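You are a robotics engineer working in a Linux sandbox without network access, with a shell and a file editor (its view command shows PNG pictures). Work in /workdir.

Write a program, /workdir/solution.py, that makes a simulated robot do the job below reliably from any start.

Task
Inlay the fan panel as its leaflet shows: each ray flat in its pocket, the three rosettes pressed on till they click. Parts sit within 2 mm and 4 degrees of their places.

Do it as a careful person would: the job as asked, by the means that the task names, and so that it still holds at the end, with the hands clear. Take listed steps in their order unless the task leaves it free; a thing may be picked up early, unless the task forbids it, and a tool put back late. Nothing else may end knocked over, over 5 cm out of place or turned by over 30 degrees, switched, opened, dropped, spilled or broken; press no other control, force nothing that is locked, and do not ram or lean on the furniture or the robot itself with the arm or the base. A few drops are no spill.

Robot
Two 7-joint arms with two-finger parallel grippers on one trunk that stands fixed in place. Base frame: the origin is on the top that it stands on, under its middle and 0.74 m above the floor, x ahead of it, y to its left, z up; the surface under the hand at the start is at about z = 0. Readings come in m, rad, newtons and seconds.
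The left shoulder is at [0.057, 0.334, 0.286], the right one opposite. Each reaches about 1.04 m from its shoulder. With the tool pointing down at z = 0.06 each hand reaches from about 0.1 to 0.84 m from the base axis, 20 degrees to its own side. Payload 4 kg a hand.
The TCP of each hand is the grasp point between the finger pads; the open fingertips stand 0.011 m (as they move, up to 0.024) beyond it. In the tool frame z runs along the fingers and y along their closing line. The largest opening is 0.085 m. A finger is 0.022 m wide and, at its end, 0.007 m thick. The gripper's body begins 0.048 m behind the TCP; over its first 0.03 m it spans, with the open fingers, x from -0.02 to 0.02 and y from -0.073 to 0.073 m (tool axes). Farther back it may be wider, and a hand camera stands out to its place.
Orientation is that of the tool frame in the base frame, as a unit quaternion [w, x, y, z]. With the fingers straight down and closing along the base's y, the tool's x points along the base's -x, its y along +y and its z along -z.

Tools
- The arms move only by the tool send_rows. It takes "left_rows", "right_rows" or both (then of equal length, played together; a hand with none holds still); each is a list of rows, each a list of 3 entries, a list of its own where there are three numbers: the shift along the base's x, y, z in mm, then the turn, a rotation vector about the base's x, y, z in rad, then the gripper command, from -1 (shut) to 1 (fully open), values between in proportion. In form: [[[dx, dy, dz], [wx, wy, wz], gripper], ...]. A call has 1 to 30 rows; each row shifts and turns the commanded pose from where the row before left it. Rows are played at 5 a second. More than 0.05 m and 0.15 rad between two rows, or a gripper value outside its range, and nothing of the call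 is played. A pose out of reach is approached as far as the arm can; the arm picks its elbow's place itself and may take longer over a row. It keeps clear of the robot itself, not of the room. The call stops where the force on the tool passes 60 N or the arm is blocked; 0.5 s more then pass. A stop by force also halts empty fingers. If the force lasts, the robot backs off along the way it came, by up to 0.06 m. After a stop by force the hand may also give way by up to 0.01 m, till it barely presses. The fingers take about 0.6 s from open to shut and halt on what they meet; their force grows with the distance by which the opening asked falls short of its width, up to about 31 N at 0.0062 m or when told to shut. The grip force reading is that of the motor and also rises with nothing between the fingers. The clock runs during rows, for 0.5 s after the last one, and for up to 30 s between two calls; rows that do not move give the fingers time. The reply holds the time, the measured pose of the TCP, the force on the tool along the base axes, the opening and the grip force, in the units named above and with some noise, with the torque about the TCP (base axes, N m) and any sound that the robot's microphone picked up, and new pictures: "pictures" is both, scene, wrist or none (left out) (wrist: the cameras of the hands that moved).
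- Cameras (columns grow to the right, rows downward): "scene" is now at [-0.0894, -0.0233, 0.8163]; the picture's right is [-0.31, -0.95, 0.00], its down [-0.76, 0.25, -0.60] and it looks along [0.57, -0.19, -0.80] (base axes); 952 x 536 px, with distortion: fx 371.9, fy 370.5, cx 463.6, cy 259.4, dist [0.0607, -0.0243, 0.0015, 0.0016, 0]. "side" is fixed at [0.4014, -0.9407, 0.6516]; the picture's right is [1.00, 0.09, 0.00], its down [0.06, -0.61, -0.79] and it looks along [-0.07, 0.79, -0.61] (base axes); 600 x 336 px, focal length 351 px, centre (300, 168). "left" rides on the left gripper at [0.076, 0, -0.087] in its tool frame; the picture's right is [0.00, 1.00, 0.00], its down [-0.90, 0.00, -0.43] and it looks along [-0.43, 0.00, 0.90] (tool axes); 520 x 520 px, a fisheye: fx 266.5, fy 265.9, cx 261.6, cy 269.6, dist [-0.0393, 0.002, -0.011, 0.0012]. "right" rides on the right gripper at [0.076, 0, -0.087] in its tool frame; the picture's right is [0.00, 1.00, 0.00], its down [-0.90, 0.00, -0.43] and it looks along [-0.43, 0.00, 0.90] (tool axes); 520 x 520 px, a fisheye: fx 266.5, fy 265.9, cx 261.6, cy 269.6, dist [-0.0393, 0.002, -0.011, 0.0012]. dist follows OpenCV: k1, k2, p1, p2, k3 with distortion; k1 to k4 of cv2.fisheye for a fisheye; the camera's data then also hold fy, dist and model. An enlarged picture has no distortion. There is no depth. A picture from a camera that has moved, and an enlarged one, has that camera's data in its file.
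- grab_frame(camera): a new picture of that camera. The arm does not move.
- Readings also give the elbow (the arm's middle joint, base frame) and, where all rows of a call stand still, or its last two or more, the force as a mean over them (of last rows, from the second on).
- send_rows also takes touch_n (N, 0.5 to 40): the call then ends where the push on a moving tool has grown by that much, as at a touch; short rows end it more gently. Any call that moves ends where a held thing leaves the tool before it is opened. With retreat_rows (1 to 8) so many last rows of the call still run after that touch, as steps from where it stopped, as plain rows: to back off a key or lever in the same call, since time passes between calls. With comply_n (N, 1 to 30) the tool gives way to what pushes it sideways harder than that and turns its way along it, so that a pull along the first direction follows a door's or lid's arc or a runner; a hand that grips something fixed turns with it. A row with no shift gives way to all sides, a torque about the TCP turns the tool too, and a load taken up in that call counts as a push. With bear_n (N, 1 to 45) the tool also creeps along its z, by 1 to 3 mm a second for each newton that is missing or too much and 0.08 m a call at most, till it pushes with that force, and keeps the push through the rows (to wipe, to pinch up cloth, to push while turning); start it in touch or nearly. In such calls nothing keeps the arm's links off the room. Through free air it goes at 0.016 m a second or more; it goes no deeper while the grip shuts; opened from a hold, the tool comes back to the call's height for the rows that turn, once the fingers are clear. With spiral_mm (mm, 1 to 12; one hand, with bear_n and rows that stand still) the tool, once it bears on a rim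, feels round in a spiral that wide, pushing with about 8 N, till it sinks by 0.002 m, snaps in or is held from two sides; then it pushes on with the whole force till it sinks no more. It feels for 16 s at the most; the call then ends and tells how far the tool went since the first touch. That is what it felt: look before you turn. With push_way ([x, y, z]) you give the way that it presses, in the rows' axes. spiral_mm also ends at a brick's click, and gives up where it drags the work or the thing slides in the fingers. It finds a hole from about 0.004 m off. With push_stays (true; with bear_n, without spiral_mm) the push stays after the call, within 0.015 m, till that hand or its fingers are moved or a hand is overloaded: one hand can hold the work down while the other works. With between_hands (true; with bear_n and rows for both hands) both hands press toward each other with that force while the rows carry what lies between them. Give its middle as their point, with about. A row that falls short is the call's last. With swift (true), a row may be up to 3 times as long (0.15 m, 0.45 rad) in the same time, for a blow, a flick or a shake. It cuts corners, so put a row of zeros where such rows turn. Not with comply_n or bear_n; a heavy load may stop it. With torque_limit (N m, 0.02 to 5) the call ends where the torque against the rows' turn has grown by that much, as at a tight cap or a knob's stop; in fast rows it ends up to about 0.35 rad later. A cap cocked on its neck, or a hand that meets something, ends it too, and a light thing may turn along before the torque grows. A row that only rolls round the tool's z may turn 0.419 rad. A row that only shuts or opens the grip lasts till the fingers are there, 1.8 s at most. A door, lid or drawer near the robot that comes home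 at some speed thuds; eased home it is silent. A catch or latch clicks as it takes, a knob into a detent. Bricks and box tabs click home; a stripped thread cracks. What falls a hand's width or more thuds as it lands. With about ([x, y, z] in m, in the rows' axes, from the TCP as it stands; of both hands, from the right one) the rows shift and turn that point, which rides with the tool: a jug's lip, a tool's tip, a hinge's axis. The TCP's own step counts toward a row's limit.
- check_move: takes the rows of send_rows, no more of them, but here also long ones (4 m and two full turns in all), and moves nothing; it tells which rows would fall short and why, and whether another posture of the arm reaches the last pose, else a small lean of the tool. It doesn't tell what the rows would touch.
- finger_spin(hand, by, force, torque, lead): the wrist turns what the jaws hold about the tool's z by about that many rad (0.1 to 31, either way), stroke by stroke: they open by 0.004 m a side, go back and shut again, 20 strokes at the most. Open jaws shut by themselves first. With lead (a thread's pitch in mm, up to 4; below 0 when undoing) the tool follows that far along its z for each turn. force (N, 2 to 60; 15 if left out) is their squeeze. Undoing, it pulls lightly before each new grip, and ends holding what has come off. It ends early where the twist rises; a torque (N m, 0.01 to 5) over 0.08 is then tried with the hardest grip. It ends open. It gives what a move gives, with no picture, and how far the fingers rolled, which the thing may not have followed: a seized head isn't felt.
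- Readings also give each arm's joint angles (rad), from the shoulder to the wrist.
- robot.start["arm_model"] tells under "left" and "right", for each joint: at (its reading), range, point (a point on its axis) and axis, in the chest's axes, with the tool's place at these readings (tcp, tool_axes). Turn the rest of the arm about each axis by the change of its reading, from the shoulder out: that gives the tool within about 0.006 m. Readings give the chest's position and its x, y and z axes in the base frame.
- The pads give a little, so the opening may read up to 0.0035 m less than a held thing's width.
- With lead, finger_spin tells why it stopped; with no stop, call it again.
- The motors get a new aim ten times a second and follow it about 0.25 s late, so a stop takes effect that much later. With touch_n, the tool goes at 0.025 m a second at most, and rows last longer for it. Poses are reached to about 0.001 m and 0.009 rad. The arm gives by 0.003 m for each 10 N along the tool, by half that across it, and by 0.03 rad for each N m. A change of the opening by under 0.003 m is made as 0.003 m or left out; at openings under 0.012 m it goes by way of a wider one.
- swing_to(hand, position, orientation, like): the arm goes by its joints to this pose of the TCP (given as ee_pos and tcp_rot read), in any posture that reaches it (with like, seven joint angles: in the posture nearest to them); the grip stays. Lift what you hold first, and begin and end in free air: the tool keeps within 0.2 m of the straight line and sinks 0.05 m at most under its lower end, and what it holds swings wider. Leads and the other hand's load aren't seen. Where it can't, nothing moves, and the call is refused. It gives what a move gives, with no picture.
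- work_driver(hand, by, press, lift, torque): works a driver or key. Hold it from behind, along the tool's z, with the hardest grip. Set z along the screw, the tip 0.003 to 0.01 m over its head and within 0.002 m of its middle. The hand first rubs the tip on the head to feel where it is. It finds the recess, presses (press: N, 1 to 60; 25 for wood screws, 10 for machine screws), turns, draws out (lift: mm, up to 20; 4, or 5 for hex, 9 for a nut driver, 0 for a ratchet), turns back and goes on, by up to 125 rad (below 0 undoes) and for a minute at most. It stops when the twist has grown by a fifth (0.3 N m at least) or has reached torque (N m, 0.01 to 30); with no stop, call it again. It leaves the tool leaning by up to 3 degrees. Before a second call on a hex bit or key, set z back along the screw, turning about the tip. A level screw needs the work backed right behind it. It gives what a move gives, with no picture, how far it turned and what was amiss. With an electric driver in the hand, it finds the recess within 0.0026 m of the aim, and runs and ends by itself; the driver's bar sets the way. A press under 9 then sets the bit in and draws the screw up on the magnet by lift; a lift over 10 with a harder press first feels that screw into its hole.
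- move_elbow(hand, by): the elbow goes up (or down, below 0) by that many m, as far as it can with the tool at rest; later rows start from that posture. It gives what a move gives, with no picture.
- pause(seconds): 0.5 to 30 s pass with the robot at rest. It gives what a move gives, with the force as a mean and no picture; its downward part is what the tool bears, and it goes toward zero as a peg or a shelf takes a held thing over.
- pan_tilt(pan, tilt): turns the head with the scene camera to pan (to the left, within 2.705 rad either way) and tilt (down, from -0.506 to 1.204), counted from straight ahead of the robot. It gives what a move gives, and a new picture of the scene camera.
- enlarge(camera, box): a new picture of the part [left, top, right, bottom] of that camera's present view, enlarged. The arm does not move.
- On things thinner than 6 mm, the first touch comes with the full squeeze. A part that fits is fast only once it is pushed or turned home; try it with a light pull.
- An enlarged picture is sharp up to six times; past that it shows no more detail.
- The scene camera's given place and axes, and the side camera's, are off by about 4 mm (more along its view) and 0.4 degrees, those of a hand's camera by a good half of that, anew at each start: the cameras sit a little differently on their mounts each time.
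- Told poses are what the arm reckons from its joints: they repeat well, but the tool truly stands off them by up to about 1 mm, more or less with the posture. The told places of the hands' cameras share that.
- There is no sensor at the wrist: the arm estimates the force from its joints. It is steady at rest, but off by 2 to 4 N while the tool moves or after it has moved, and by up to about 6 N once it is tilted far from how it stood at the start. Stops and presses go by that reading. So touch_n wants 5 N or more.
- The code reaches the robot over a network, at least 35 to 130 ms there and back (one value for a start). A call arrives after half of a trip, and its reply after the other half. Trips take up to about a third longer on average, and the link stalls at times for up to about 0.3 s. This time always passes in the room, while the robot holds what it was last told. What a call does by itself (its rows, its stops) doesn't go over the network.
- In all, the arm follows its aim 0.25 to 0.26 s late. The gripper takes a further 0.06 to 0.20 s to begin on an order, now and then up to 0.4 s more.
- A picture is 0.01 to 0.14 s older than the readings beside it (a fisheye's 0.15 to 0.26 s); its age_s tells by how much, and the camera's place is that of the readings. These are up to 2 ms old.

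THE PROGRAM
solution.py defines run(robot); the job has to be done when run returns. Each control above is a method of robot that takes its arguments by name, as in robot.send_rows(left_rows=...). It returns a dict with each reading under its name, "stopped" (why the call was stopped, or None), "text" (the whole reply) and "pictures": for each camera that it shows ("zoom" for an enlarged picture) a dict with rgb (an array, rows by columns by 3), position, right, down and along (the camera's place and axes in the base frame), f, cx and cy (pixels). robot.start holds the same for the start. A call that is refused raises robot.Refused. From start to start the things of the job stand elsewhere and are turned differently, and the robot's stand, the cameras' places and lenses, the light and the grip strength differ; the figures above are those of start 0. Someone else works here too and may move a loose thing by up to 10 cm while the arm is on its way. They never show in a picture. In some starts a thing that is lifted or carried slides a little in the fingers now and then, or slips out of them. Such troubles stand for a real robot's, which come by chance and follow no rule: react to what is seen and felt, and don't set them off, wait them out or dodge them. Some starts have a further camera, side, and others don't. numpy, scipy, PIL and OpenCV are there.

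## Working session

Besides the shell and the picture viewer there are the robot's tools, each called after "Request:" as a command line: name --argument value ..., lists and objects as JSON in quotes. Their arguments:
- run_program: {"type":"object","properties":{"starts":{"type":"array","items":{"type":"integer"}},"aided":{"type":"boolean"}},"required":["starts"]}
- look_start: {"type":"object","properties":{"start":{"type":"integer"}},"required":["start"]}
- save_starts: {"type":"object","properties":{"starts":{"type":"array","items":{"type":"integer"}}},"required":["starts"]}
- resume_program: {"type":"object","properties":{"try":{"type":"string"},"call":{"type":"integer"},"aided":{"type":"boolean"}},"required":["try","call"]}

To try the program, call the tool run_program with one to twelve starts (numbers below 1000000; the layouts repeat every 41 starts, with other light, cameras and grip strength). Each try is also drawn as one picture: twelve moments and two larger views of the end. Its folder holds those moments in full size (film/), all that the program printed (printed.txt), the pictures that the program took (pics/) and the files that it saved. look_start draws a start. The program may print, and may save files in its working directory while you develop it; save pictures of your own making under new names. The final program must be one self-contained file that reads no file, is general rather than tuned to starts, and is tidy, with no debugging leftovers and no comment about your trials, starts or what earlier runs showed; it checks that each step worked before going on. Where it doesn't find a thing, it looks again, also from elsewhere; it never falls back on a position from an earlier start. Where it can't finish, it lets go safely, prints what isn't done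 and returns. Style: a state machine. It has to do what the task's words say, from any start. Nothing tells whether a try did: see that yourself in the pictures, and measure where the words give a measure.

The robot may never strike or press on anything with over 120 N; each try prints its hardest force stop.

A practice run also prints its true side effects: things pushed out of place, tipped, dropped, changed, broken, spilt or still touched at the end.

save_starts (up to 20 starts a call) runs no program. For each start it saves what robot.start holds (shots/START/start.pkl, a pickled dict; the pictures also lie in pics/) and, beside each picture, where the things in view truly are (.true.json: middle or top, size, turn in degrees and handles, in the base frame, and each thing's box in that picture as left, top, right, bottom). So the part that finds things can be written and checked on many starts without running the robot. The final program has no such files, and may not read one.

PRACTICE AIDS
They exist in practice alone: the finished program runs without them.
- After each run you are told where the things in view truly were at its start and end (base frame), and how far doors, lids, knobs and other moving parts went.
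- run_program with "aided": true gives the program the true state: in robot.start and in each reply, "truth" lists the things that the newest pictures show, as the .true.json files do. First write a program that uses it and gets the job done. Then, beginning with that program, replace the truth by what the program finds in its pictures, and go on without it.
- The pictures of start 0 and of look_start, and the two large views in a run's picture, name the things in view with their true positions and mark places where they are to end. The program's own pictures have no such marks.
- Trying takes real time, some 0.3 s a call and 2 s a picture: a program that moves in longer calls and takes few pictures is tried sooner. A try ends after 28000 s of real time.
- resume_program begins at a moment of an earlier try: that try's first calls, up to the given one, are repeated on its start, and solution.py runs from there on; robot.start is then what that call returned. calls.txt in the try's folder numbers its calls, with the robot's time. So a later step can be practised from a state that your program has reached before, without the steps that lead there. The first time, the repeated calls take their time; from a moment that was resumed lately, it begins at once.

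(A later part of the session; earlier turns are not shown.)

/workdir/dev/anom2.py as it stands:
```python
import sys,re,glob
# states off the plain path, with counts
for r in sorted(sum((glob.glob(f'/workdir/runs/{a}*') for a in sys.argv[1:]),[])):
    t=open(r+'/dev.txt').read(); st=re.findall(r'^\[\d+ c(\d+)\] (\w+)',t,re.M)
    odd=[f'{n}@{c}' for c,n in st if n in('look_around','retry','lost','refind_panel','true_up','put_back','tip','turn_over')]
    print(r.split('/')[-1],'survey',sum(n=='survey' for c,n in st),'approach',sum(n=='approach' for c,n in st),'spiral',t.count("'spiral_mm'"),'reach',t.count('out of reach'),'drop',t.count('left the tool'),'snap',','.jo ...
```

Request:
run_program --starts '[113,114,119,125,126,127,128,129,130,131,132,133]' --aided true

```text
start 113: the program ran to its end; ended at 622 s after 400 calls; force stops 0; side effects: none; picture: runs/048_start113/film.png
truly, at the start (base frame, m): fan panel middle [0.348, -0.092, 0.021], turned -93.0 degrees; walnut ray middle [0.355, 0.19, 0.021], turned -90.0 degrees; lime ray middle [0.245, -0.383, 0.021], turned 90.0 degrees; cherry ray middle [0.235, 0.19, 0.021], turned -90.0 degrees; lime ray middle [0.415, 0.19, 0.021], turned 90.0 degrees; walnut ray middle [0.385, -0.383, 0.021], turned 90.0 degrees; lime ray middle [0.505, -0.456, 0.021], turned 104.0 degrees; cherry ray middle [0.315, -0.383, 0.021], turned -90.0 degrees; lime ray middle [0.295, 0.19, 0.021], turned 90.0 degrees; walnut ray middle [0.519, 0.192, 0.021], turned 171.0 degrees; large rosette middle [0.291, -0.527, 0.02], turned -123.0 degrees; small rosette middle [0.255, 0.31, 0.02], turned -90.0 degrees; small rosette middle [0.433, 0.32, 0.02], turned 4.0 degrees; fan panel leaflet middle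 [0.625, -0.08, 0.133], turned -91.0 degrees; ray board middle [0.355, 0.235, 0.005], turned -90.0 degrees; rosette board middle [0.355, -0.435, 0.005], turned -90.0 degrees
truly, at the end (base frame, m): fan panel middle [0.348, -0.092, 0.021], turned -93.0 degrees; walnut ray middle [0.298, -0.187, 0.032], turned -83.0 degrees; lime ray middle [0.383, -0.06, 0.032], turned 17.0 degrees; cherry ray middle [0.367, -0.029, 0.032], turned 37.0 degrees; lime ray middle [0.379, -0.128, 0.032], turned -23.0 degrees; walnut ray middle [0.386, -0.094, 0.032], turned -3.0 degrees; lime ray middle [0.331, -0.177, 0.032], turned -63.0 degrees; cherry ray middle [0.359, -0.156, 0.032], turned -43.0 degrees; lime ray middle [0.342, -0.005, 0.032], turned 57.0 degrees; walnut ray middle [0.31, 0.009, 0.032], turned 77.0 degrees; large rosette middle [0.287, -0.088, 0.043], turned -124.0 degrees; small rosette middle [0.25, -0.244, 0.039], turned -48.0 degrees; small rosette middle [0.269, 0.071, 0.039], turned -3.0 degrees; orange t-shirt middle [0.291, 0.477, 0.043], its own corners (two of the hem, then the upper outer ends) [[0.3, 0.383, 0.004], [0.274, 0.487, 0.002], [0.419, 0.397, 0.011], [0.225, 0.412, 0.001]], the middle of its top edge [0.324, 0.587, 0.004], 12% lying open; rosette board middle [0.355, -0.435, 0.005], turned -90.0 degrees; duster middle [0.557, 0.442, 0.018], its own corners [[0.616, 0.499, 0.003], [0.659, 0.422, 0.007], [0.42, 0.39, 0.001], [0.587, 0.515, 0.009]], 31% lying open
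The fan panel is inlaid.

start 114: the program ran to its end; ended at 558 s after 362 calls; force stops 0; side effects: none; picture: runs/048_start114/film.png
truly, at the start (base frame, m): fan panel middle [0.299, -0.098, 0.021], turned -86.0 degrees; walnut ray middle [0.351, 0.191, 0.021], turned -88.0 degrees; lime ray middle [0.211, -0.367, 0.021], turned 53.0 degrees; cherry ray middle [0.231, 0.187, 0.021], turned -88.0 degrees; lime ray middle [0.411, 0.192, 0.021], turned 92.0 degrees; walnut ray middle [0.388, -0.451, 0.021], turned 84.0 degrees; lime ray middle [0.545, -0.4, 0.017], turned 14.0 degrees; cherry ray middle [0.315, -0.383, 0.021], turned -90.0 degrees; lime ray middle [0.291, 0.188, 0.021], turned 92.0 degrees; walnut ray middle [0.525, 0.244, 0.018], turned -166.0 degrees; large rosette middle [0.243, -0.564, 0.019], turned -100.0 degrees; small rosette middle [0.251, 0.294, 0.02], turned -59.0 degrees; small rosette middle [0.337, 0.31, 0.02], turned -88.0 degrees; fan panel leaflet middle [0.634, -0.098, 0.133], turned -90.0 degrees; ray board middle [0.35, 0.235, 0.005], turned -88.0 degrees; duster middle [0.557, 0.442, 0.018], its own corners [[0.616, 0.499, 0.003], [0.659, 0.422, 0.007], [0.42, 0.39, 0.001], [0.588, 0.515, 0.009]], 31% lying open
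truly, at the end (base frame, m): fan panel middle [0.3, -0.098, 0.021], turned -86.0 degrees; walnut ray middle [0.338, -0.096, 0.032], turned 4.0 degrees; lime ray middle [0.334, -0.13, 0.032], turned -17.0 degrees; cherry ray middle [0.311, -0.033, 0.032], turned 43.0 degrees; lime ray middle [0.33, -0.062, 0.032], turned 24.0 degrees; walnut ray middle [0.262, -0.199, 0.032], turned -76.0 degrees; lime ray middle [0.294, -0.185, 0.032], turned -56.0 degrees; cherry ray middle [0.319, -0.161, 0.032], turned -36.0 degrees; lime ray middle [0.283, -0.013, 0.032], turned 64.0 degrees; walnut ray middle [0.25, -0.002, 0.032], turned 84.0 degrees; large rosette middle [0.239, -0.102, 0.043], turned -116.0 degrees; small rosette middle [0.221, -0.261, 0.039], turned -42.0 degrees; small rosette middle [0.202, 0.054, 0.039], turned -87.0 degrees; orange t-shirt middle [0.291, 0.477, 0.043], its own corners (two of the hem, then the upper outer ends) [[0.3, 0.383, 0.004], [0.274, 0.487, 0.002], [0.419, 0.397, 0.011], [0.225, 0.412, 0.001]], the middle of its top edge [0.324, 0.587, 0.004], 12% lying open; rosette board middle [0.355, -0.435, 0.005], turned -90.0 degrees; duster middle [0.557, 0.442, 0.018], its own corners [[0.616, 0.499, 0.003], [0.659, 0.422, 0.007], [0.42, 0.39, 0.001], [0.588, 0.515, 0.009]], 31% lying open
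The fan panel is inlaid.

start 119: the program ran to its end; ended at 538 s after 357 calls; force stops 0; side effects: none; picture: runs/048_start119/film.png
truly, at the start (base frame, m): fan panel middle [0.323, -0.042, 0.021], turned -87.0 degrees; walnut ray middle [0.355, 0.24, 0.021], turned -90.0 degrees; lime ray middle [0.241, -0.323, 0.021], turned 90.0 degrees; cherry ray middle [0.235, 0.24, 0.021], turned -90.0 degrees; lime ray middle [0.415, 0.24, 0.021], turned 90.0 degrees; walnut ray middle [0.381, -0.322, 0.021], turned 90.0 degrees; lime ray middle [0.495, -0.414, 0.021], turned 135.0 degrees; cherry ray middle [0.311, -0.322, 0.021], turned -90.0 degrees; lime ray middle [0.295, 0.24, 0.021], turned 90.0 degrees; walnut ray middle [0.487, 0.294, 0.021], turned 82.0 degrees; large rosette middle [0.354, -0.476, 0.02], turned 68.0 degrees; small rosette middle [0.286, 0.369, 0.02], turned 73.0 degrees; small rosette middle [0.373, 0.343, 0.02], turned 12.0 degrees; fan panel leaflet middle [0.62, -0.05, 0.133], turned -90.0 degrees; ray board middle [0.355, 0.285, 0.005], turned -90.0 degrees; duster middle [0.557, 0.492, 0.018], its own corners [[0.616, 0.549, 0.003], [0.659, 0.472, 0.007], [0.42, 0.44, 0.001], [0.587, 0.565, 0.009]], 31% lying open
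truly, at the end (base frame, m): fan panel middle [0.323, -0.043, 0.021], turned -87.0 degrees; walnut ray middle [0.362, -0.041, 0.032], turned 3.0 degrees; lime ray middle [0.357, -0.075, 0.032], turned -17.0 degrees; cherry ray middle [0.334, 0.022, 0.032], turned 43.0 degrees; lime ray middle [0.307, 0.043, 0.032], turned 63.0 degrees; walnut ray middle [0.284, -0.143, 0.032], turned -77.0 degrees; lime ray middle [0.316, -0.129, 0.032], turned -57.0 degrees; cherry ray middle [0.341, -0.106, 0.032], turned -37.0 degrees; lime ray middle [0.353, -0.007, 0.032], turned 23.0 degrees; walnut ray middle [0.274, 0.053, 0.032], turned 83.0 degrees; large rosette middle [0.262, -0.046, 0.043], turned 64.0 degrees; small rosette middle [0.243, -0.205, 0.039], turned 93.0 degrees; small rosette middle [0.226, 0.11, 0.039], turned 3.0 degrees; orange t-shirt middle [0.291, 0.527, 0.043], its own corners (two of the hem, then the upper outer ends) [[0.3, 0.433, 0.004], [0.274, 0.537, 0.002], [0.419, 0.447, 0.011], [0.225, 0.462, 0.001]], the middle of its top edge [0.324, 0.637, 0.004], 12% lying open; duster middle [0.557, 0.492, 0.018], its own corners [[0.616, 0.549, 0.003], [0.659, 0.472, 0.007], [0.42, 0.44, 0.001], [0.587, 0.565, 0.009]], 31% lying open; rosette board middle [0.351, -0.374, 0.005], turned -90.0 degrees
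The fan panel is inlaid.

start 125: the program ran to its end; ended at 538 s after 370 calls; force stops 0; side effects: none; picture: runs/048_start125/film.png
truly, at the start (base frame, m): fan panel middle [0.318, -0.151, 0.021], turned -95.0 degrees; walnut ray middle [0.355, 0.14, 0.021], turned -90.0 degrees; lime ray middle [0.208, -0.43, 0.021], turned 12.0 degrees; cherry ray middle [0.235, 0.14, 0.021], turned -90.0 degrees; lime ray middle [0.415, 0.14, 0.021], turned 90.0 degrees; walnut ray middle [0.385, -0.433, 0.021], turned 90.0 degrees; lime ray middle [0.489, -0.461, 0.021], turned 116.0 degrees; cherry ray middle [0.315, -0.433, 0.021], turned -90.0 degrees; lime ray middle [0.295, 0.14, 0.021], turned 90.0 degrees; walnut ray middle [0.5, 0.185, 0.021], turned 96.0 degrees; large rosette middle [0.301, -0.614, 0.019], turned -145.0 degrees; small rosette middle [0.255, 0.26, 0.02], turned -90.0 degrees; small rosette middle [0.336, 0.245, 0.02], turned 163.0 degrees; ray board middle [0.355, 0.185, 0.005], turned -90.0 degrees; fan panel leaflet middle [0.62, -0.15, 0.133], turned -90.0 degrees; duster middle [0.557, 0.392, 0.018], its own corners [[0.616, 0.449, 0.003], [0.659, 0.372, 0.007], [0.42, 0.34, 0.001], [0.587, 0.465, 0.009]], 31% lying open
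truly, at the end (base frame, m): fan panel middle [0.319, -0.151, 0.021], turned -95.0 degrees; walnut ray middle [0.267, -0.246, 0.032], turned -85.0 degrees; lime ray middle [0.348, -0.188, 0.032], turned -25.0 degrees; cherry ray middle [0.338, -0.089, 0.032], turned 35.0 degrees; lime ray middle [0.354, -0.12, 0.032], turned 16.0 degrees; walnut ray middle [0.357, -0.154, 0.032], turned -4.0 degrees; lime ray middle [0.3, -0.236, 0.032], turned -64.0 degrees; cherry ray middle [0.328, -0.216, 0.032], turned -45.0 degrees; lime ray middle [0.314, -0.064, 0.032], turned 55.0 degrees; walnut ray middle [0.282, -0.05, 0.032], turned 76.0 degrees; large rosette middle [0.257, -0.146, 0.043], turned -154.0 degrees; small rosette middle [0.218, -0.302, 0.039], turned -140.0 degrees; small rosette middle [0.243, 0.013, 0.039], turned 175.0 degrees; rosette board middle [0.355, -0.485, 0.005], turned -90.0 degrees; orange t-shirt middle [0.291, 0.427, 0.043], its own corners (two of the hem, then the upper outer ends) [[0.3, 0.333, 0.004], [0.274, 0.437, 0.002], [0.419, 0.347, 0.011], [0.225, 0.362, 0.001]], the middle of its top edge [0.324, 0.537, 0.004], 12% lying open; duster middle [0.557, 0.392, 0.018], its own corners [[0.616, 0.449, 0.003], [0.659, 0.372, 0.007], [0.42, 0.34, 0.001], [0.587, 0.465, 0.009]], 31% lying open
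The fan panel is inlaid.

start 126: the program ran to its end; ended at 611 s after 364 calls; force stops 0; side effects: none; picture: runs/048_start126/film.png
truly, at the start (base frame, m): fan panel middle [0.259, 0.006, 0.021], turned -88.0 degrees; walnut ray middle [0.305, 0.29, 0.021], turned -90.0 degrees; lime ray middle [0.195, -0.283, 0.021], turned 90.0 degrees; cherry ray middle [0.185, 0.29, 0.021], turned -90.0 degrees; lime ray middle [0.381, 0.311, 0.021], turned 91.0 degrees; walnut ray middle [0.351, -0.423, 0.021], turned -139.0 degrees; lime ray middle [0.495, -0.311, 0.017], turned 178.0 degrees; cherry ray middle [0.265, -0.283, 0.021], turned -90.0 degrees; lime ray middle [0.245, 0.29, 0.021], turned 90.0 degrees; walnut ray middle [0.476, 0.35, 0.018], turned -119.0 degrees; large rosette middle [0.205, -0.438, 0.02], turned -20.0 degrees; small rosette middle [0.205, 0.41, 0.02], turned -90.0 degrees; small rosette middle [0.277, 0.418, 0.02], turned 35.0 degrees; ray board middle [0.305, 0.335, 0.005], turned -90.0 degrees; fan panel leaflet middle [0.582, 0.03, 0.133], turned -90.0 degrees; duster middle [0.507, 0.542, 0.018], its own corners [[0.566, 0.599, 0.003], [0.609, 0.522, 0.007], [0.37, 0.49, 0.001], [0.538, 0.615, 0.009]], 31% lying open
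truly, at the end (base frame, m): fan panel middle [0.259, 0.006, 0.021], turned -88.0 degrees; walnut ray middle [0.298, 0.007, 0.032], turned 1.0 degrees; lime ray middle [0.291, 0.041, 0.032], turned 22.0 degrees; cherry ray middle [0.276, -0.058, 0.032], turned -38.0 degrees; lime ray middle [0.293, -0.028, 0.032], turned -18.0 degrees; walnut ray middle [0.218, -0.094, 0.032], turned -78.0 degrees; lime ray middle [0.25, -0.081, 0.032], turned -58.0 degrees; cherry ray middle [0.273, 0.07, 0.032], turned 42.0 degrees; lime ray middle [0.245, 0.092, 0.032], turned 62.0 degrees; walnut ray middle [0.213, 0.102, 0.032], turned 81.0 degrees; large rosette middle [0.198, 0.004, 0.043], turned -89.0 degrees; small rosette middle [0.167, 0.161, 0.039], turned -179.0 degrees; small rosette middle [0.176, -0.155, 0.039], turned 47.0 degrees; duster middle [0.507, 0.542, 0.018], its own corners [[0.566, 0.599, 0.003], [0.609, 0.522, 0.007], [0.37, 0.49, 0.001], [0.538, 0.615, 0.009]], 31% lying open; orange t-shirt middle [0.241, 0.577, 0.043], its own corners (two of the hem, then the upper outer ends) [[0.25, 0.483, 0.004], [0.224, 0.587, 0.002], [0.369, 0.497, 0.011], [0.175, 0.512, 0.001]], the middle of its top edge [0.274, 0.687, 0.004], 12% lying open; ray board middle [0.305, 0.335, 0.005], turned -90.0 degrees
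The fan panel is inlaid.

start 127: the program ran to its end; ended at 581 s after 402 calls; force stops 0; side effects: none; picture: runs/048_start127/film.png
truly, at the start (base frame, m): fan panel middle [0.309, 0.06, 0.021], turned -88.0 degrees; walnut ray middle [0.305, 0.34, 0.021], turned -90.0 degrees; lime ray middle [0.195, -0.233, 0.021], turned 90.0 degrees; cherry ray middle [0.185, 0.34, 0.021], turned -90.0 degrees; lime ray middle [0.365, 0.34, 0.021], turned 90.0 degrees; walnut ray middle [0.335, -0.233, 0.021], turned 90.0 degrees; lime ray middle [0.447, -0.28, 0.021], turned -118.0 degrees; cherry ray middle [0.265, -0.233, 0.021], turned -90.0 degrees; lime ray middle [0.245, 0.34, 0.021], turned 90.0 degrees; walnut ray middle [0.425, 0.34, 0.021], turned -90.0 degrees; large rosette middle [0.319, -0.402, 0.02], turned -93.0 degrees; small rosette middle [0.182, 0.447, 0.02], turned -162.0 degrees; small rosette middle [0.295, 0.46, 0.02], turned -90.0 degrees; fan panel leaflet middle [0.57, 0.05, 0.133], turned -90.0 degrees; duster middle [0.507, 0.592, 0.018], its own corners [[0.566, 0.649, 0.003], [0.608, 0.572, 0.007], [0.37, 0.54, 0.001], [0.537, 0.665, 0.009]], 31% lying open; ray board middle [0.305, 0.385, 0.005], turned -90.0 degrees
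truly, at the end (base frame, m): fan panel middle [0.309, 0.06, 0.021], turned -88.0 degrees; walnut ray middle [0.262, 0.157, 0.032], turned 82.0 degrees; lime ray middle [0.295, 0.146, 0.032], turned 62.0 degrees; cherry ray middle [0.327, -0.003, 0.032], turned -38.0 degrees; lime ray middle [0.343, 0.027, 0.032], turned -18.0 degrees; walnut ray middle [0.269, -0.04, 0.032], turned -78.0 degrees; lime ray middle [0.301, -0.027, 0.032], turned -58.0 degrees; cherry ray middle [0.322, 0.125, 0.032], turned 42.0 degrees; lime ray middle [0.341, 0.096, 0.032], turned 22.0 degrees; walnut ray middle [0.348, 0.062, 0.032], turned 2.0 degrees; large rosette middle [0.248, 0.058, 0.043], turned -88.0 degrees; small rosette middle [0.215, 0.215, 0.039], turned 138.0 degrees; small rosette middle [0.227, -0.101, 0.039], turned -88.0 degrees; duster middle [0.507, 0.592, 0.018], its own corners [[0.566, 0.649, 0.003], [0.608, 0.572, 0.007], [0.37, 0.54, 0.001], [0.537, 0.665, 0.009]], 31% lying open; orange t-shirt middle [0.241, 0.627, 0.043], its own corners (two of the hem, then the upper outer ends) [[0.25, 0.533, 0.004], [0.224, 0.637, 0.002], [0.369, 0.547, 0.011], [0.175, 0.562, 0.001]], the middle of its top edge [0.274, 0.737, 0.004], 12% lying open; ray board middle [0.305, 0.385, 0.005], turned -90.0 degrees
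The fan panel is inlaid.

start 128: the program ran to its end; ended at 511 s after 351 calls; force stops 0; side effects: none; picture: runs/048_start128/film.png
truly, at the start (base frame, m): fan panel middle [0.301, -0.004, 0.021], turned 170.0 degrees; walnut ray middle [0.355, 0.29, 0.021], turned -90.0 degrees; lime ray middle [0.245, -0.283, 0.021], turned 90.0 degrees; cherry ray middle [0.235, 0.29, 0.021], turned -90.0 degrees; lime ray middle [0.415, 0.29, 0.021], turned 90.0 degrees; walnut ray middle [0.385, -0.283, 0.021], turned 90.0 degrees; lime ray middle [0.479, -0.351, 0.021], turned -104.0 degrees; cherry ray middle [0.315, -0.283, 0.021], turned -90.0 degrees; lime ray middle [0.295, 0.29, 0.021], turned 90.0 degrees; walnut ray middle [0.475, 0.29, 0.021], turned -90.0 degrees; large rosette middle [0.348, -0.418, 0.02], turned -19.0 degrees; small rosette middle [0.392, 0.411, 0.02], turned -173.0 degrees; small rosette middle [0.318, 0.39, 0.02], turned -93.0 degrees; fan panel leaflet middle [0.623, -0.043, 0.133], turned -90.0 degrees; ray board middle [0.355, 0.335, 0.005], turned -90.0 degrees; rosette board middle [0.355, -0.335, 0.005], turned -90.0 degrees
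truly, at the end (base frame, m): fan panel middle [0.301, -0.004, 0.021], turned 170.0 degrees; walnut ray middle [0.212, 0.057, 0.032], turned -180.0 degrees; lime ray middle [0.262, -0.03, 0.032], turned -120.0 degrees; cherry ray middle [0.235, -0.008, 0.032], turned -140.0 degrees; lime ray middle [0.218, 0.023, 0.032], turned -160.0 degrees; walnut ray middle [0.405, 0.023, 0.032], turned -20.0 degrees; lime ray middle [0.329, -0.041, 0.032], turned -80.0 degrees; cherry ray middle [0.361, -0.029, 0.032], turned -60.0 degrees; lime ray middle [0.388, -0.007, 0.032], turned -40.0 degrees; walnut ray middle [0.294, -0.042, 0.032], turned -100.0 degrees; large rosette middle [0.311, 0.057, 0.043], turned -9.0 degrees; small rosette middle [0.472, 0.056, 0.039], turned 170.0 degrees; small rosette middle [0.16, 0.11, 0.039], turned -100.0 degrees; orange t-shirt middle [0.291, 0.577, 0.043], its own corners (two of the hem, then the upper outer ends) [[0.3, 0.483, 0.004], [0.274, 0.587, 0.002], [0.419, 0.497, 0.011], [0.225, 0.512, 0.001]], the middle of its top edge [0.324, 0.687, 0.004], 12% lying open; duster middle [0.557, 0.542, 0.018], its own corners [[0.616, 0.599, 0.003], [0.659, 0.522, 0.007], [0.42, 0.49, 0.001], [0.588, 0.615, 0.009]], 31% lying open; rosette board middle [0.355, -0.335, 0.005], turned -90.0 degrees
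The fan panel is inlaid.

start 129: the program ran to its end; ended at 553 s after 354 calls; force stops 0; side effects: none; picture: runs/048_start129/film.png
truly, at the start (base frame, m): fan panel middle [0.263, -0.04, 0.021], turned -175.0 degrees; walnut ray middle [0.355, 0.24, 0.021], turned -90.0 degrees; lime ray middle [0.245, -0.333, 0.021], turned 90.0 degrees; cherry ray middle [0.235, 0.24, 0.021], turned -90.0 degrees; lime ray middle [0.415, 0.24, 0.021], turned 90.0 degrees; walnut ray middle [0.385, -0.333, 0.021], turned 90.0 degrees; lime ray middle [0.536, -0.321, 0.018], turned -5.0 degrees; cherry ray middle [0.315, -0.333, 0.021], turned -90.0 degrees; lime ray middle [0.295, 0.24, 0.021], turned 90.0 degrees; walnut ray middle [0.511, 0.266, 0.021], turned 58.0 degrees; large rosette middle [0.248, -0.487, 0.02], turned -135.0 degrees; small rosette middle [0.255, 0.36, 0.02], turned -90.0 degrees; small rosette middle [0.35, 0.34, 0.02], turned 96.0 degrees; fan panel leaflet middle [0.626, -0.057, 0.133], turned -90.0 degrees; duster middle [0.557, 0.492, 0.018], its own corners [[0.616, 0.549, 0.003], [0.659, 0.472, 0.007], [0.42, 0.44, 0.001], [0.588, 0.565, 0.009]], 31% lying open; ray board middle [0.355, 0.285, 0.005], turned -90.0 degrees
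truly, at the end (base frame, m): fan panel middle [0.263, -0.04, 0.021], turned -175.0 degrees; walnut ray middle [0.161, -0.004, 0.032], turned -165.0 degrees; lime ray middle [0.348, -0.023, 0.032], turned -25.0 degrees; cherry ray middle [0.328, -0.051, 0.032], turned -46.0 degrees; lime ray middle [0.231, -0.076, 0.032], turned -105.0 degrees; walnut ray middle [0.266, -0.079, 0.032], turned -86.0 degrees; lime ray middle [0.299, -0.07, 0.032], turned -65.0 degrees; cherry ray middle [0.2, -0.061, 0.032], turned -125.0 degrees; lime ray middle [0.176, -0.036, 0.032], turned -145.0 degrees; walnut ray middle [0.357, 0.012, 0.032], turned -5.0 degrees; large rosette middle [0.258, 0.021, 0.043], turned -146.0 degrees; small rosette middle [0.098, 0.035, 0.039], turned -85.0 degrees; small rosette middle [0.413, 0.06, 0.039], turned 94.0 degrees; orange t-shirt middle [0.291, 0.527, 0.043], its own corners (two of the hem, then the upper outer ends) [[0.3, 0.433, 0.004], [0.274, 0.537, 0.002], [0.419, 0.447, 0.011], [0.225, 0.462, 0.001]], the middle of its top edge [0.324, 0.637, 0.004], 12% lying open; duster middle [0.557, 0.492, 0.018], its own corners [[0.616, 0.549, 0.003], [0.659, 0.472, 0.007], [0.42, 0.44, 0.001], [0.588, 0.565, 0.009]], 31% lying open; rosette board middle [0.355, -0.385, 0.005], turned -90.0 degrees
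The fan panel is inlaid.

start 130: the program ran to its end; ended at 497 s after 340 calls; force stops 0; side effects: none; picture: runs/048_start130/film.png
truly, at the start (base frame, m): fan panel middle [0.322, -0.146, 0.021], turned -90.0 degrees; walnut ray middle [0.355, 0.14, 0.021], turned -90.0 degrees; lime ray middle [0.218, -0.413, 0.021], turned -84.0 degrees; cherry ray middle [0.235, 0.14, 0.021], turned -90.0 degrees; lime ray middle [0.415, 0.14, 0.021], turned 90.0 degrees; walnut ray middle [0.42, -0.521, 0.021], turned 2.0 degrees; lime ray middle [0.571, -0.482, 0.012], turned -155.0 degrees; cherry ray middle [0.315, -0.433, 0.021], turned -90.0 degrees; lime ray middle [0.295, 0.14, 0.021], turned 90.0 degrees; walnut ray middle [0.518, 0.171, 0.021], turned 139.0 degrees; large rosette middle [0.254, -0.598, 0.02], turned -85.0 degrees; small rosette middle [0.255, 0.26, 0.02], turned -90.0 degrees; small rosette middle [0.378, 0.259, 0.02], turned 145.0 degrees; fan panel leaflet middle [0.62, -0.15, 0.133], turned -90.0 degrees; ray board middle [0.355, 0.185, 0.005], turned -90.0 degrees; rosette board middle [0.355, -0.485, 0.005], turned -90.0 degrees
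truly, at the end (base frame, m): fan panel middle [0.322, -0.145, 0.021], turned -90.0 degrees; walnut ray middle [0.36, -0.146, 0.032], turned 0.0 degrees; lime ray middle [0.354, -0.18, 0.032], turned -20.0 degrees; cherry ray middle [0.337, -0.081, 0.032], turned 40.0 degrees; lime ray middle [0.354, -0.111, 0.032], turned 20.0 degrees; walnut ray middle [0.278, -0.244, 0.032], turned -80.0 degrees; lime ray middle [0.31, -0.232, 0.032], turned -60.0 degrees; cherry ray middle [0.337, -0.21, 0.032], turned -40.0 degrees; lime ray middle [0.31, -0.059, 0.032], turned 60.0 degrees; walnut ray middle [0.278, -0.047, 0.032], turned 80.0 degrees; large rosette middle [0.26, -0.146, 0.043], turned -90.0 degrees; small rosette middle [0.234, -0.304, 0.039], turned -44.0 degrees; small rosette middle [0.233, 0.012, 0.039], turned 135.0 degrees; rosette board middle [0.355, -0.485, 0.005], turned -90.0 degrees; orange t-shirt middle [0.291, 0.427, 0.043], its own corners (two of the hem, then the upper outer ends) [[0.3, 0.333, 0.004], [0.274, 0.437, 0.002], [0.419, 0.347, 0.011], [0.225, 0.362, 0.001]], the middle of its top edge [0.324, 0.537, 0.004], 12% lying open; duster middle [0.557, 0.392, 0.018], its own corners [[0.616, 0.449, 0.003], [0.659, 0.372, 0.007], [0.42, 0.34, 0.001], [0.588, 0.465, 0.009]], 31% lying open
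The fan panel is inlaid.

start 131: the program ran to its end; ended at 564 s after 370 calls; force stops 0; side effects: none; picture: runs/048_start131/film.png
truly, at the start (base frame, m): fan panel middle [0.275, 0.005, 0.021], turned -87.0 degrees; walnut ray middle [0.305, 0.29, 0.021], turned -90.0 degrees; lime ray middle [0.195, -0.283, 0.021], turned 90.0 degrees; cherry ray middle [0.185, 0.29, 0.021], turned -90.0 degrees; lime ray middle [0.365, 0.29, 0.021], turned 90.0 degrees; walnut ray middle [0.361, -0.419, 0.021], turned 158.0 degrees; lime ray middle [0.44, -0.304, 0.021], turned 174.0 degrees; cherry ray middle [0.265, -0.283, 0.021], turned -90.0 degrees; lime ray middle [0.245, 0.29, 0.021], turned 90.0 degrees; walnut ray middle [0.469, 0.322, 0.017], turned -98.0 degrees; large rosette middle [0.2, -0.464, 0.019], turned 61.0 degrees; small rosette middle [0.189, 0.414, 0.02], turned 44.0 degrees; small rosette middle [0.278, 0.416, 0.02], turned -180.0 degrees; duster middle [0.507, 0.542, 0.018], its own corners [[0.566, 0.599, 0.003], [0.609, 0.522, 0.007], [0.37, 0.49, 0.001], [0.538, 0.615, 0.009]], 31% lying open; fan panel leaflet middle [0.581, -0.006, 0.133], turned -90.0 degrees; ray board middle [0.305, 0.335, 0.005], turned -90.0 degrees
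truly, at the end (base frame, m): fan panel middle [0.275, 0.005, 0.021], turned -87.0 degrees; walnut ray middle [0.313, 0.007, 0.032], turned 3.0 degrees; lime ray middle [0.306, 0.041, 0.032], turned 23.0 degrees; cherry ray middle [0.293, -0.058, 0.032], turned -38.0 degrees; lime ray middle [0.309, -0.028, 0.032], turned -17.0 degrees; walnut ray middle [0.236, -0.095, 0.032], turned -77.0 degrees; lime ray middle [0.267, -0.081, 0.032], turned -57.0 degrees; cherry ray middle [0.287, 0.07, 0.032], turned 43.0 degrees; lime ray middle [0.259, 0.091, 0.032], turned 63.0 degrees; walnut ray middle [0.227, 0.102, 0.032], turned 83.0 degrees; large rosette middle [0.214, 0.003, 0.043], turned 33.0 degrees; small rosette middle [0.194, -0.156, 0.039], turned 47.0 degrees; small rosette middle [0.18, 0.159, 0.039], turned -178.0 degrees; duster middle [0.507, 0.542, 0.018], its own corners [[0.566, 0.599, 0.003], [0.609, 0.522, 0.007], [0.37, 0.49, 0.001], [0.538, 0.615, 0.009]], 31% lying open; orange t-shirt middle [0.241, 0.577, 0.043], its own corners (two of the hem, then the upper outer ends) [[0.25, 0.483, 0.004], [0.224, 0.587, 0.002], [0.369, 0.497, 0.011], [0.175, 0.512, 0.001]], the middle of its top edge [0.274, 0.687, 0.004], 12% lying open; ray board middle [0.305, 0.335, 0.005], turned -90.0 degrees
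The fan panel is inlaid.

start 132: the program ran to its end; ended at 545 s after 363 calls; force stops 0; side effects: none; picture: runs/048_start132/film.png
truly, at the start (base frame, m): fan panel middle [0.279, -0.045, 0.021], turned 95.0 degrees; walnut ray middle [0.355, 0.24, 0.021], turned -90.0 degrees; lime ray middle [0.245, -0.333, 0.021], turned 90.0 degrees; cherry ray middle [0.235, 0.24, 0.021], turned -90.0 degrees; lime ray middle [0.415, 0.24, 0.021], turned 90.0 degrees; walnut ray middle [0.39, -0.506, 0.02], turned -133.0 degrees; lime ray middle [0.529, -0.354, 0.018], turned -148.0 degrees; cherry ray middle [0.315, -0.333, 0.021], turned -90.0 degrees; lime ray middle [0.295, 0.24, 0.021], turned 90.0 degrees; walnut ray middle [0.475, 0.24, 0.021], turned -90.0 degrees; large rosette middle [0.229, -0.501, 0.02], turned -133.0 degrees; small rosette middle [0.327, 0.351, 0.02], turned 94.0 degrees; small rosette middle [0.412, 0.368, 0.02], turned 5.0 degrees; ray board middle [0.355, 0.285, 0.005], turned -90.0 degrees; fan panel leaflet middle [0.628, -0.061, 0.133], turned -91.0 degrees; duster middle [0.557, 0.492, 0.018], its own corners [[0.616, 0.549, 0.003], [0.659, 0.472, 0.007], [0.42, 0.44, 0.001], [0.587, 0.565, 0.009]], 31% lying open
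truly, at the end (base frame, m): fan panel middle [0.279, -0.045, 0.021], turned 95.0 degrees; walnut ray middle [0.315, 0.057, 0.032], turned 105.0 degrees; lime ray middle [0.25, -0.082, 0.032], turned -155.0 degrees; cherry ray middle [0.258, 0.018, 0.032], turned 145.0 degrees; lime ray middle [0.244, -0.014, 0.032], turned 165.0 degrees; walnut ray middle [0.241, -0.048, 0.032], turned -175.0 degrees; lime ray middle [0.298, -0.13, 0.032], turned -115.0 degrees; cherry ray middle [0.27, -0.11, 0.032], turned -135.0 degrees; lime ray middle [0.283, 0.042, 0.032], turned 125.0 degrees; walnut ray middle [0.332, -0.139, 0.032], turned -95.0 degrees; large rosette middle [0.34, -0.04, 0.043], turned -55.0 degrees; small rosette middle [0.353, 0.12, 0.039], turned 95.0 degrees; small rosette middle [0.381, -0.195, 0.039], turned -40.0 degrees; orange t-shirt middle [0.291, 0.527, 0.043], its own corners (two of the hem, then the upper outer ends) [[0.3, 0.433, 0.004], [0.274, 0.537, 0.002], [0.419, 0.447, 0.011], [0.225, 0.462, 0.001]], the middle of its top edge [0.324, 0.637, 0.004], 12% lying open; duster middle [0.557, 0.492, 0.018], its own corners [[0.616, 0.549, 0.003], [0.659, 0.472, 0.007], [0.42, 0.44, 0.001], [0.587, 0.565, 0.009]], 31% lying open; rosette board middle [0.355, -0.385, 0.005], turned -90.0 degrees
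The fan panel is inlaid.

start 133: the program ran to its end; ended at 532 s after 357 calls; force stops 0; side effects: none; picture: runs/048_start133/film.png
truly, at the start (base frame, m): fan panel middle [0.218, -0.052, 0.021], turned 83.0 degrees; walnut ray middle [0.355, 0.24, 0.021], turned -90.0 degrees; lime ray middle [0.245, -0.333, 0.021], turned 90.0 degrees; cherry ray middle [0.235, 0.24, 0.021], turned -90.0 degrees; lime ray middle [0.415, 0.24, 0.021], turned 90.0 degrees; walnut ray middle [0.385, -0.333, 0.021], turned 90.0 degrees; lime ray middle [0.522, -0.413, 0.019], turned 147.0 degrees; cherry ray middle [0.315, -0.333, 0.021], turned -90.0 degrees; lime ray middle [0.295, 0.24, 0.021], turned 90.0 degrees; walnut ray middle [0.499, 0.309, 0.021], turned 114.0 degrees; large rosette middle [0.287, -0.499, 0.02], turned 117.0 degrees; small rosette middle [0.255, 0.36, 0.02], turned -90.0 degrees; small rosette middle [0.377, 0.353, 0.02], turned 63.0 degrees; ray board middle [0.355, 0.285, 0.005], turned -90.0 degrees; fan panel leaflet middle [0.62, -0.05, 0.133], turned -90.0 degrees; duster middle [0.557, 0.492, 0.018], its own corners [[0.616, 0.549, 0.003], [0.659, 0.472, 0.007], [0.42, 0.44, 0.001], [0.587, 0.565, 0.009]], 31% lying open
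truly, at the end (base frame, m): fan panel middle [0.218, -0.052, 0.021], turned 83.0 degrees; walnut ray middle [0.18, -0.047, 0.032], turned 173.0 degrees; lime ray middle [0.218, -0.139, 0.032], turned -127.0 degrees; cherry ray middle [0.211, 0.014, 0.032], turned 132.0 degrees; lime ray middle [0.181, -0.081, 0.032], turned -167.0 degrees; walnut ray middle [0.249, -0.155, 0.032], turned -107.0 degrees; lime ray middle [0.19, -0.013, 0.032], turned 153.0 degrees; cherry ray middle [0.194, -0.113, 0.032], turned -147.0 degrees; lime ray middle [0.24, 0.033, 0.032], turned 113.0 degrees; walnut ray middle [0.274, 0.041, 0.032], turned 93.0 degrees; large rosette middle [0.278, -0.059, 0.043], turned 173.0 degrees; small rosette middle [0.285, -0.219, 0.039], turned -95.0 degrees; small rosette middle [0.325, 0.094, 0.039], turned 38.0 degrees; orange t-shirt middle [0.291, 0.527, 0.043], its own corners (two of the hem, then the upper outer ends) [[0.3, 0.433, 0.004], [0.274, 0.537, 0.002], [0.419, 0.447, 0.011], [0.225, 0.462, 0.001]], the middle of its top edge [0.324, 0.637, 0.004], 12% lying open; duster middle [0.557, 0.492, 0.018], its own corners [[0.616, 0.549, 0.003], [0.659, 0.472, 0.007], [0.42, 0.44, 0.001], [0.587, 0.565, 0.009]], 31% lying open; rosette board middle [0.355, -0.385, 0.005], turned -90.0 degrees
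The fan panel is inlaid.
```

```bash
cd /workdir && python3 dev/anom2.py 048; ls runs/048_start113; head -c 1500 runs/048_start113/calls.txt
```

```text
048_start113 survey 1 approach 16 spiral 0 reach 0 drop 4 snap 26,22,22 lost@40 look_around@40 retry@83 lost@85 look_around@85 lost@124 look_around@124 look_around@183
048_start114 survey 1 approach 14 spiral 0 reach 1 drop 0 snap 26,26,22 look_around@111
048_start119 survey 1 approach 13 spiral 0 reach 0 drop 0 snap 26,22,22 look_around@192
048_start125 survey 1 approach 13 spiral 0 reach 0 drop 0 snap 22,18,22 retry@51 look_around@76
048_start126 survey 1 approach 14 spiral 0 reach 0 drop 1 snap 26,18,14 lost@117 look_around@117 look_around@126
048_start127 survey 1 approach 13 spiral 0 reach 0 drop 0 snap 26,26,14 retry@206 retry@260 refind_panel@264 retry@266 retry@273 refind_panel@277 retry@279 put_back@280
048_start128 survey 1 approach 12 spiral 1 reach 0 drop 0 snap 26,14,22 retry@68 retry@304
048_start129 survey 1 approach 14 spiral 1 reach 0 drop 0 snap 26,22,18 look_around@320 look_around@325
048_start130 survey 1 approach 12 spiral 0 reach 0 drop 0 snap 26,22,18
048_start131 survey 1 approach 13 spiral 0 reach 0 drop 0 snap 26,14,22
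048_start132 survey 1 approach 14 spiral 0 reach 0 drop 1 snap 22,22,22 lost@116 look_around@116 look_around@249
048_start133 survey 1 approach 13 spiral 1 reach 0 drop 1 snap 26,22,18 lost@42 look_around@42 retry@136
calls.txt
dev.txt
film
film.png
fit_000_find_panel.jpg
fit_001_calibrate_cameras.jpg
fit_002_calibrate_cameras.jpg
fit_003_calibrate_cameras.jpg
fit_004_calibrate_cameras.jpg
fit_005_calibrate_cameras.jpg
fit_006_calibrate_cameras.jpg
fit_007_survey.jpg
fit_008_survey.jpg
fit_009_survey.jpg
fit_010_survey.jpg
fit_011_approach.jpg
fit_012_approach.jpg
fit_013_approach.jpg
fit_014_approach.jpg
fit_015_approach.jpg
fit_016_approach.jpg
fit_017_approach.jpg
fit_018_approach.jpg
fit_019_grasp.jpg
fit_020_look_around.jpg
fit_021_approach.jpg
fit_022_approach.jpg
fit_023_approach.jpg
fit_024_approach.jpg
fit_025_approach.jpg
fit_026_approach.jpg
fit_027_approach.jpg
fit_028_approach.jpg
fit_029_grasp.jpg
fit_030_carry.jpg
fit_031_align.jpg
fit_032_align.jpg
fit_033_align.jpg
fit_034_approach.jpg
fit_035_approach.jpg
fit_036_approach.jpg
fit_037_approach.jpg
fit_038_approach.jpg
fit_039_grasp.jpg
fit_040_carry.jpg
fit_041_carry.jpg
fit_042_align.jpg
fit_043_look_around.jpg
fit_044_approach.jpg
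fit_045_approach.jpg
fit_046_approach.jpg
fit_047_approach.jpg
fit_048_approach.jpg
fit_049_approach.jpg
fit_050_approach.jpg
fit_051_approach.jpg
fit_052_approach.jpg
fit_053_grasp.jpg
fit_054_carry.jpg
fit_055_align.jpg
fit_056_align.jpg
fit_057_align.jpg
fit_058_align.jpg
fit_059_approach.jpg
fit_060_approach.jpg
fit_061_grasp.jpg
fit_062_look_around.jpg
fit_063_approach.jpg
fit_064_approach.jpg
fit_065_approach.jpg
fit_066_approach.jpg
fit_067_approach.jpg
fit_068_approach.jpg
fit_069_approach.jpg
fit_070_approach.jpg
fit_071_grasp.jpg
fit_072_carry.jpg
fit_073_align.jpg
fit_074_align.jpg
fit_075_align.jpg
fit_076_inspect.jpg
fit_077_approach.jpg
fit_078_approach.jpg
fit_079_grasp.jpg
fit_080_carry.jpg
fit_081_align.jpg
fit_082_align.jpg
fit_083_align.jpg
fit_084_approach.jpg
fit_085_approach.jpg
fit_086_approach.jpg
fit_087_approach.jpg
fit_088_approach.jpg
fit_089_look_around.jpg
fit_090_approach.jpg
fit_091_approach.jpg
fit_092_grasp.jpg
fit_093_carry.jpg
fit_094_align.jpg
fit_095_align.jpg
fit_096_align.jpg
fit_097_inspect.jpg
fit_098_approach.jpg
fit_099_approach.jpg
fit_100_grasp.jpg
fit_101_carry.jpg
fit_102_align.jpg
fit_103_align.jpg
fit_104_align.jpg
fit_105_approach.jpg
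fit_106_approach.jpg
fit_107_grasp.jpg
fit_108_carry.jpg
fit_109_align.jpg
fit_110_align.jpg
fit_111_align.jpg
fit_112_approach.jpg
fit_113_approach.jpg
fit_114_grasp.jpg
fit_115_carry.jpg
fit_116_align.jpg
fit_117_align.jpg
fit_118_align.jpg
fit_119_approach.jpg
fit_120_approach.jpg
fit_121_grasp.jpg
fit_122_carry.jpg
fit_123_align.jpg
fit_124_align.jpg
fit_125_align.jpg
fit_126_inspect.jpg
fit_127_approach.jpg
fit_128_grasp.jpg
fit_129_carry.jpg
fit_130_align.jpg
fit_131_align.jpg
fit_132_align.jpg
fit_133_check.jpg
fit_134_check.jpg
fit_135_approach.jpg
fit_136_grasp.jpg
fit_137_carry.jpg
fit_138_align.jpg
fit_139_align.jpg
fit_140_align.jpg
fit_141_check.jpg
fit_142_check.jpg
fit_143_approach.jpg
fit_144_grasp.jpg
fit_145_carry.jpg
fit_146_align.jpg
fit_147_align.jpg
fit_148_align.jpg
fit_149_check.jpg
fit_150_check.jpg
log.pkl
pics
printed.txt
snaps.pkl
solution.py
1 0.1 s grab_frame
2 5.2 s send_rows
3 7.0 s swing_to
4 9.0 s send_rows
5 9.1 s grab_frame
6 14.4 s send_rows
7 14.6 s grab_frame
8 19.8 s send_rows
9 19.9 s grab_frame
10 27.0 s send_rows
11 28.9 s swing_to
12 33.5 s send_rows
13 33.6 s grab_frame
14 38.9 s send_rows
15 39.0 s grab_frame
16 44.6 s send_rows
17 44.8 s grab_frame
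18 48.5 s send_rows
19 53.8 s send_rows
20 53.9 s grab_frame
21 59.5 s send_rows
22 59.6 s grab_frame
23 68.0 s send_rows
24 70.3 s swing_to
25 71.5 s send_rows
26 75.8 s send_rows
27 75.9 s grab_frame
28 80.7 s send_rows
29 80.8 s grab_frame
30 83.0 s check_move
31 87.8 s send_rows
32 87.9 s enlarge
33 92.6 s send_rows
34 92.7 s enlarge
35 99.4 s check_move
36 100.6 s send_rows
37 102.2 s send_rows
38 103.8 s send_rows
39 104.0 s enlarge
40 105.5 s send_rows
41 107.3 s send_rows
42 107.5 s grab_frame
43 112.8 s check_move
44 114.7 s send_rows
45 114.8 s enlarge
46 119.6 s send_rows
47 119.8 s enlarge
48 124.9 s check_move
49 126.3 s send_rows
50 128.0 s send_rows
51 129.6 s send_rows
52 129.7 s enlarge
53 133.0 s send_rows
54 133.1 s enlarge
55 133.4 s grab_frame
56 135.0 s send_rows
57 135.1 s enlarge
58 135.4 s grab_frame
59 136.5 s send_rows
60 138.2 s send_rows
61 139.4 s send_rows
62 140.6 s send_rows
63 142.0 s send_rows
64 143.4 s send_rows
65 144.5 s send_rows
66 146.2 s send_rows
67 147.3 s send_rows
68 150.7 s send_rows
69 151.9 s swing_to
70 152.0 s check_move
71 156.1 s send_rows
72 156.2 s enlarge
73 158.1 s send_rows
74 158.2 s enlarge
```

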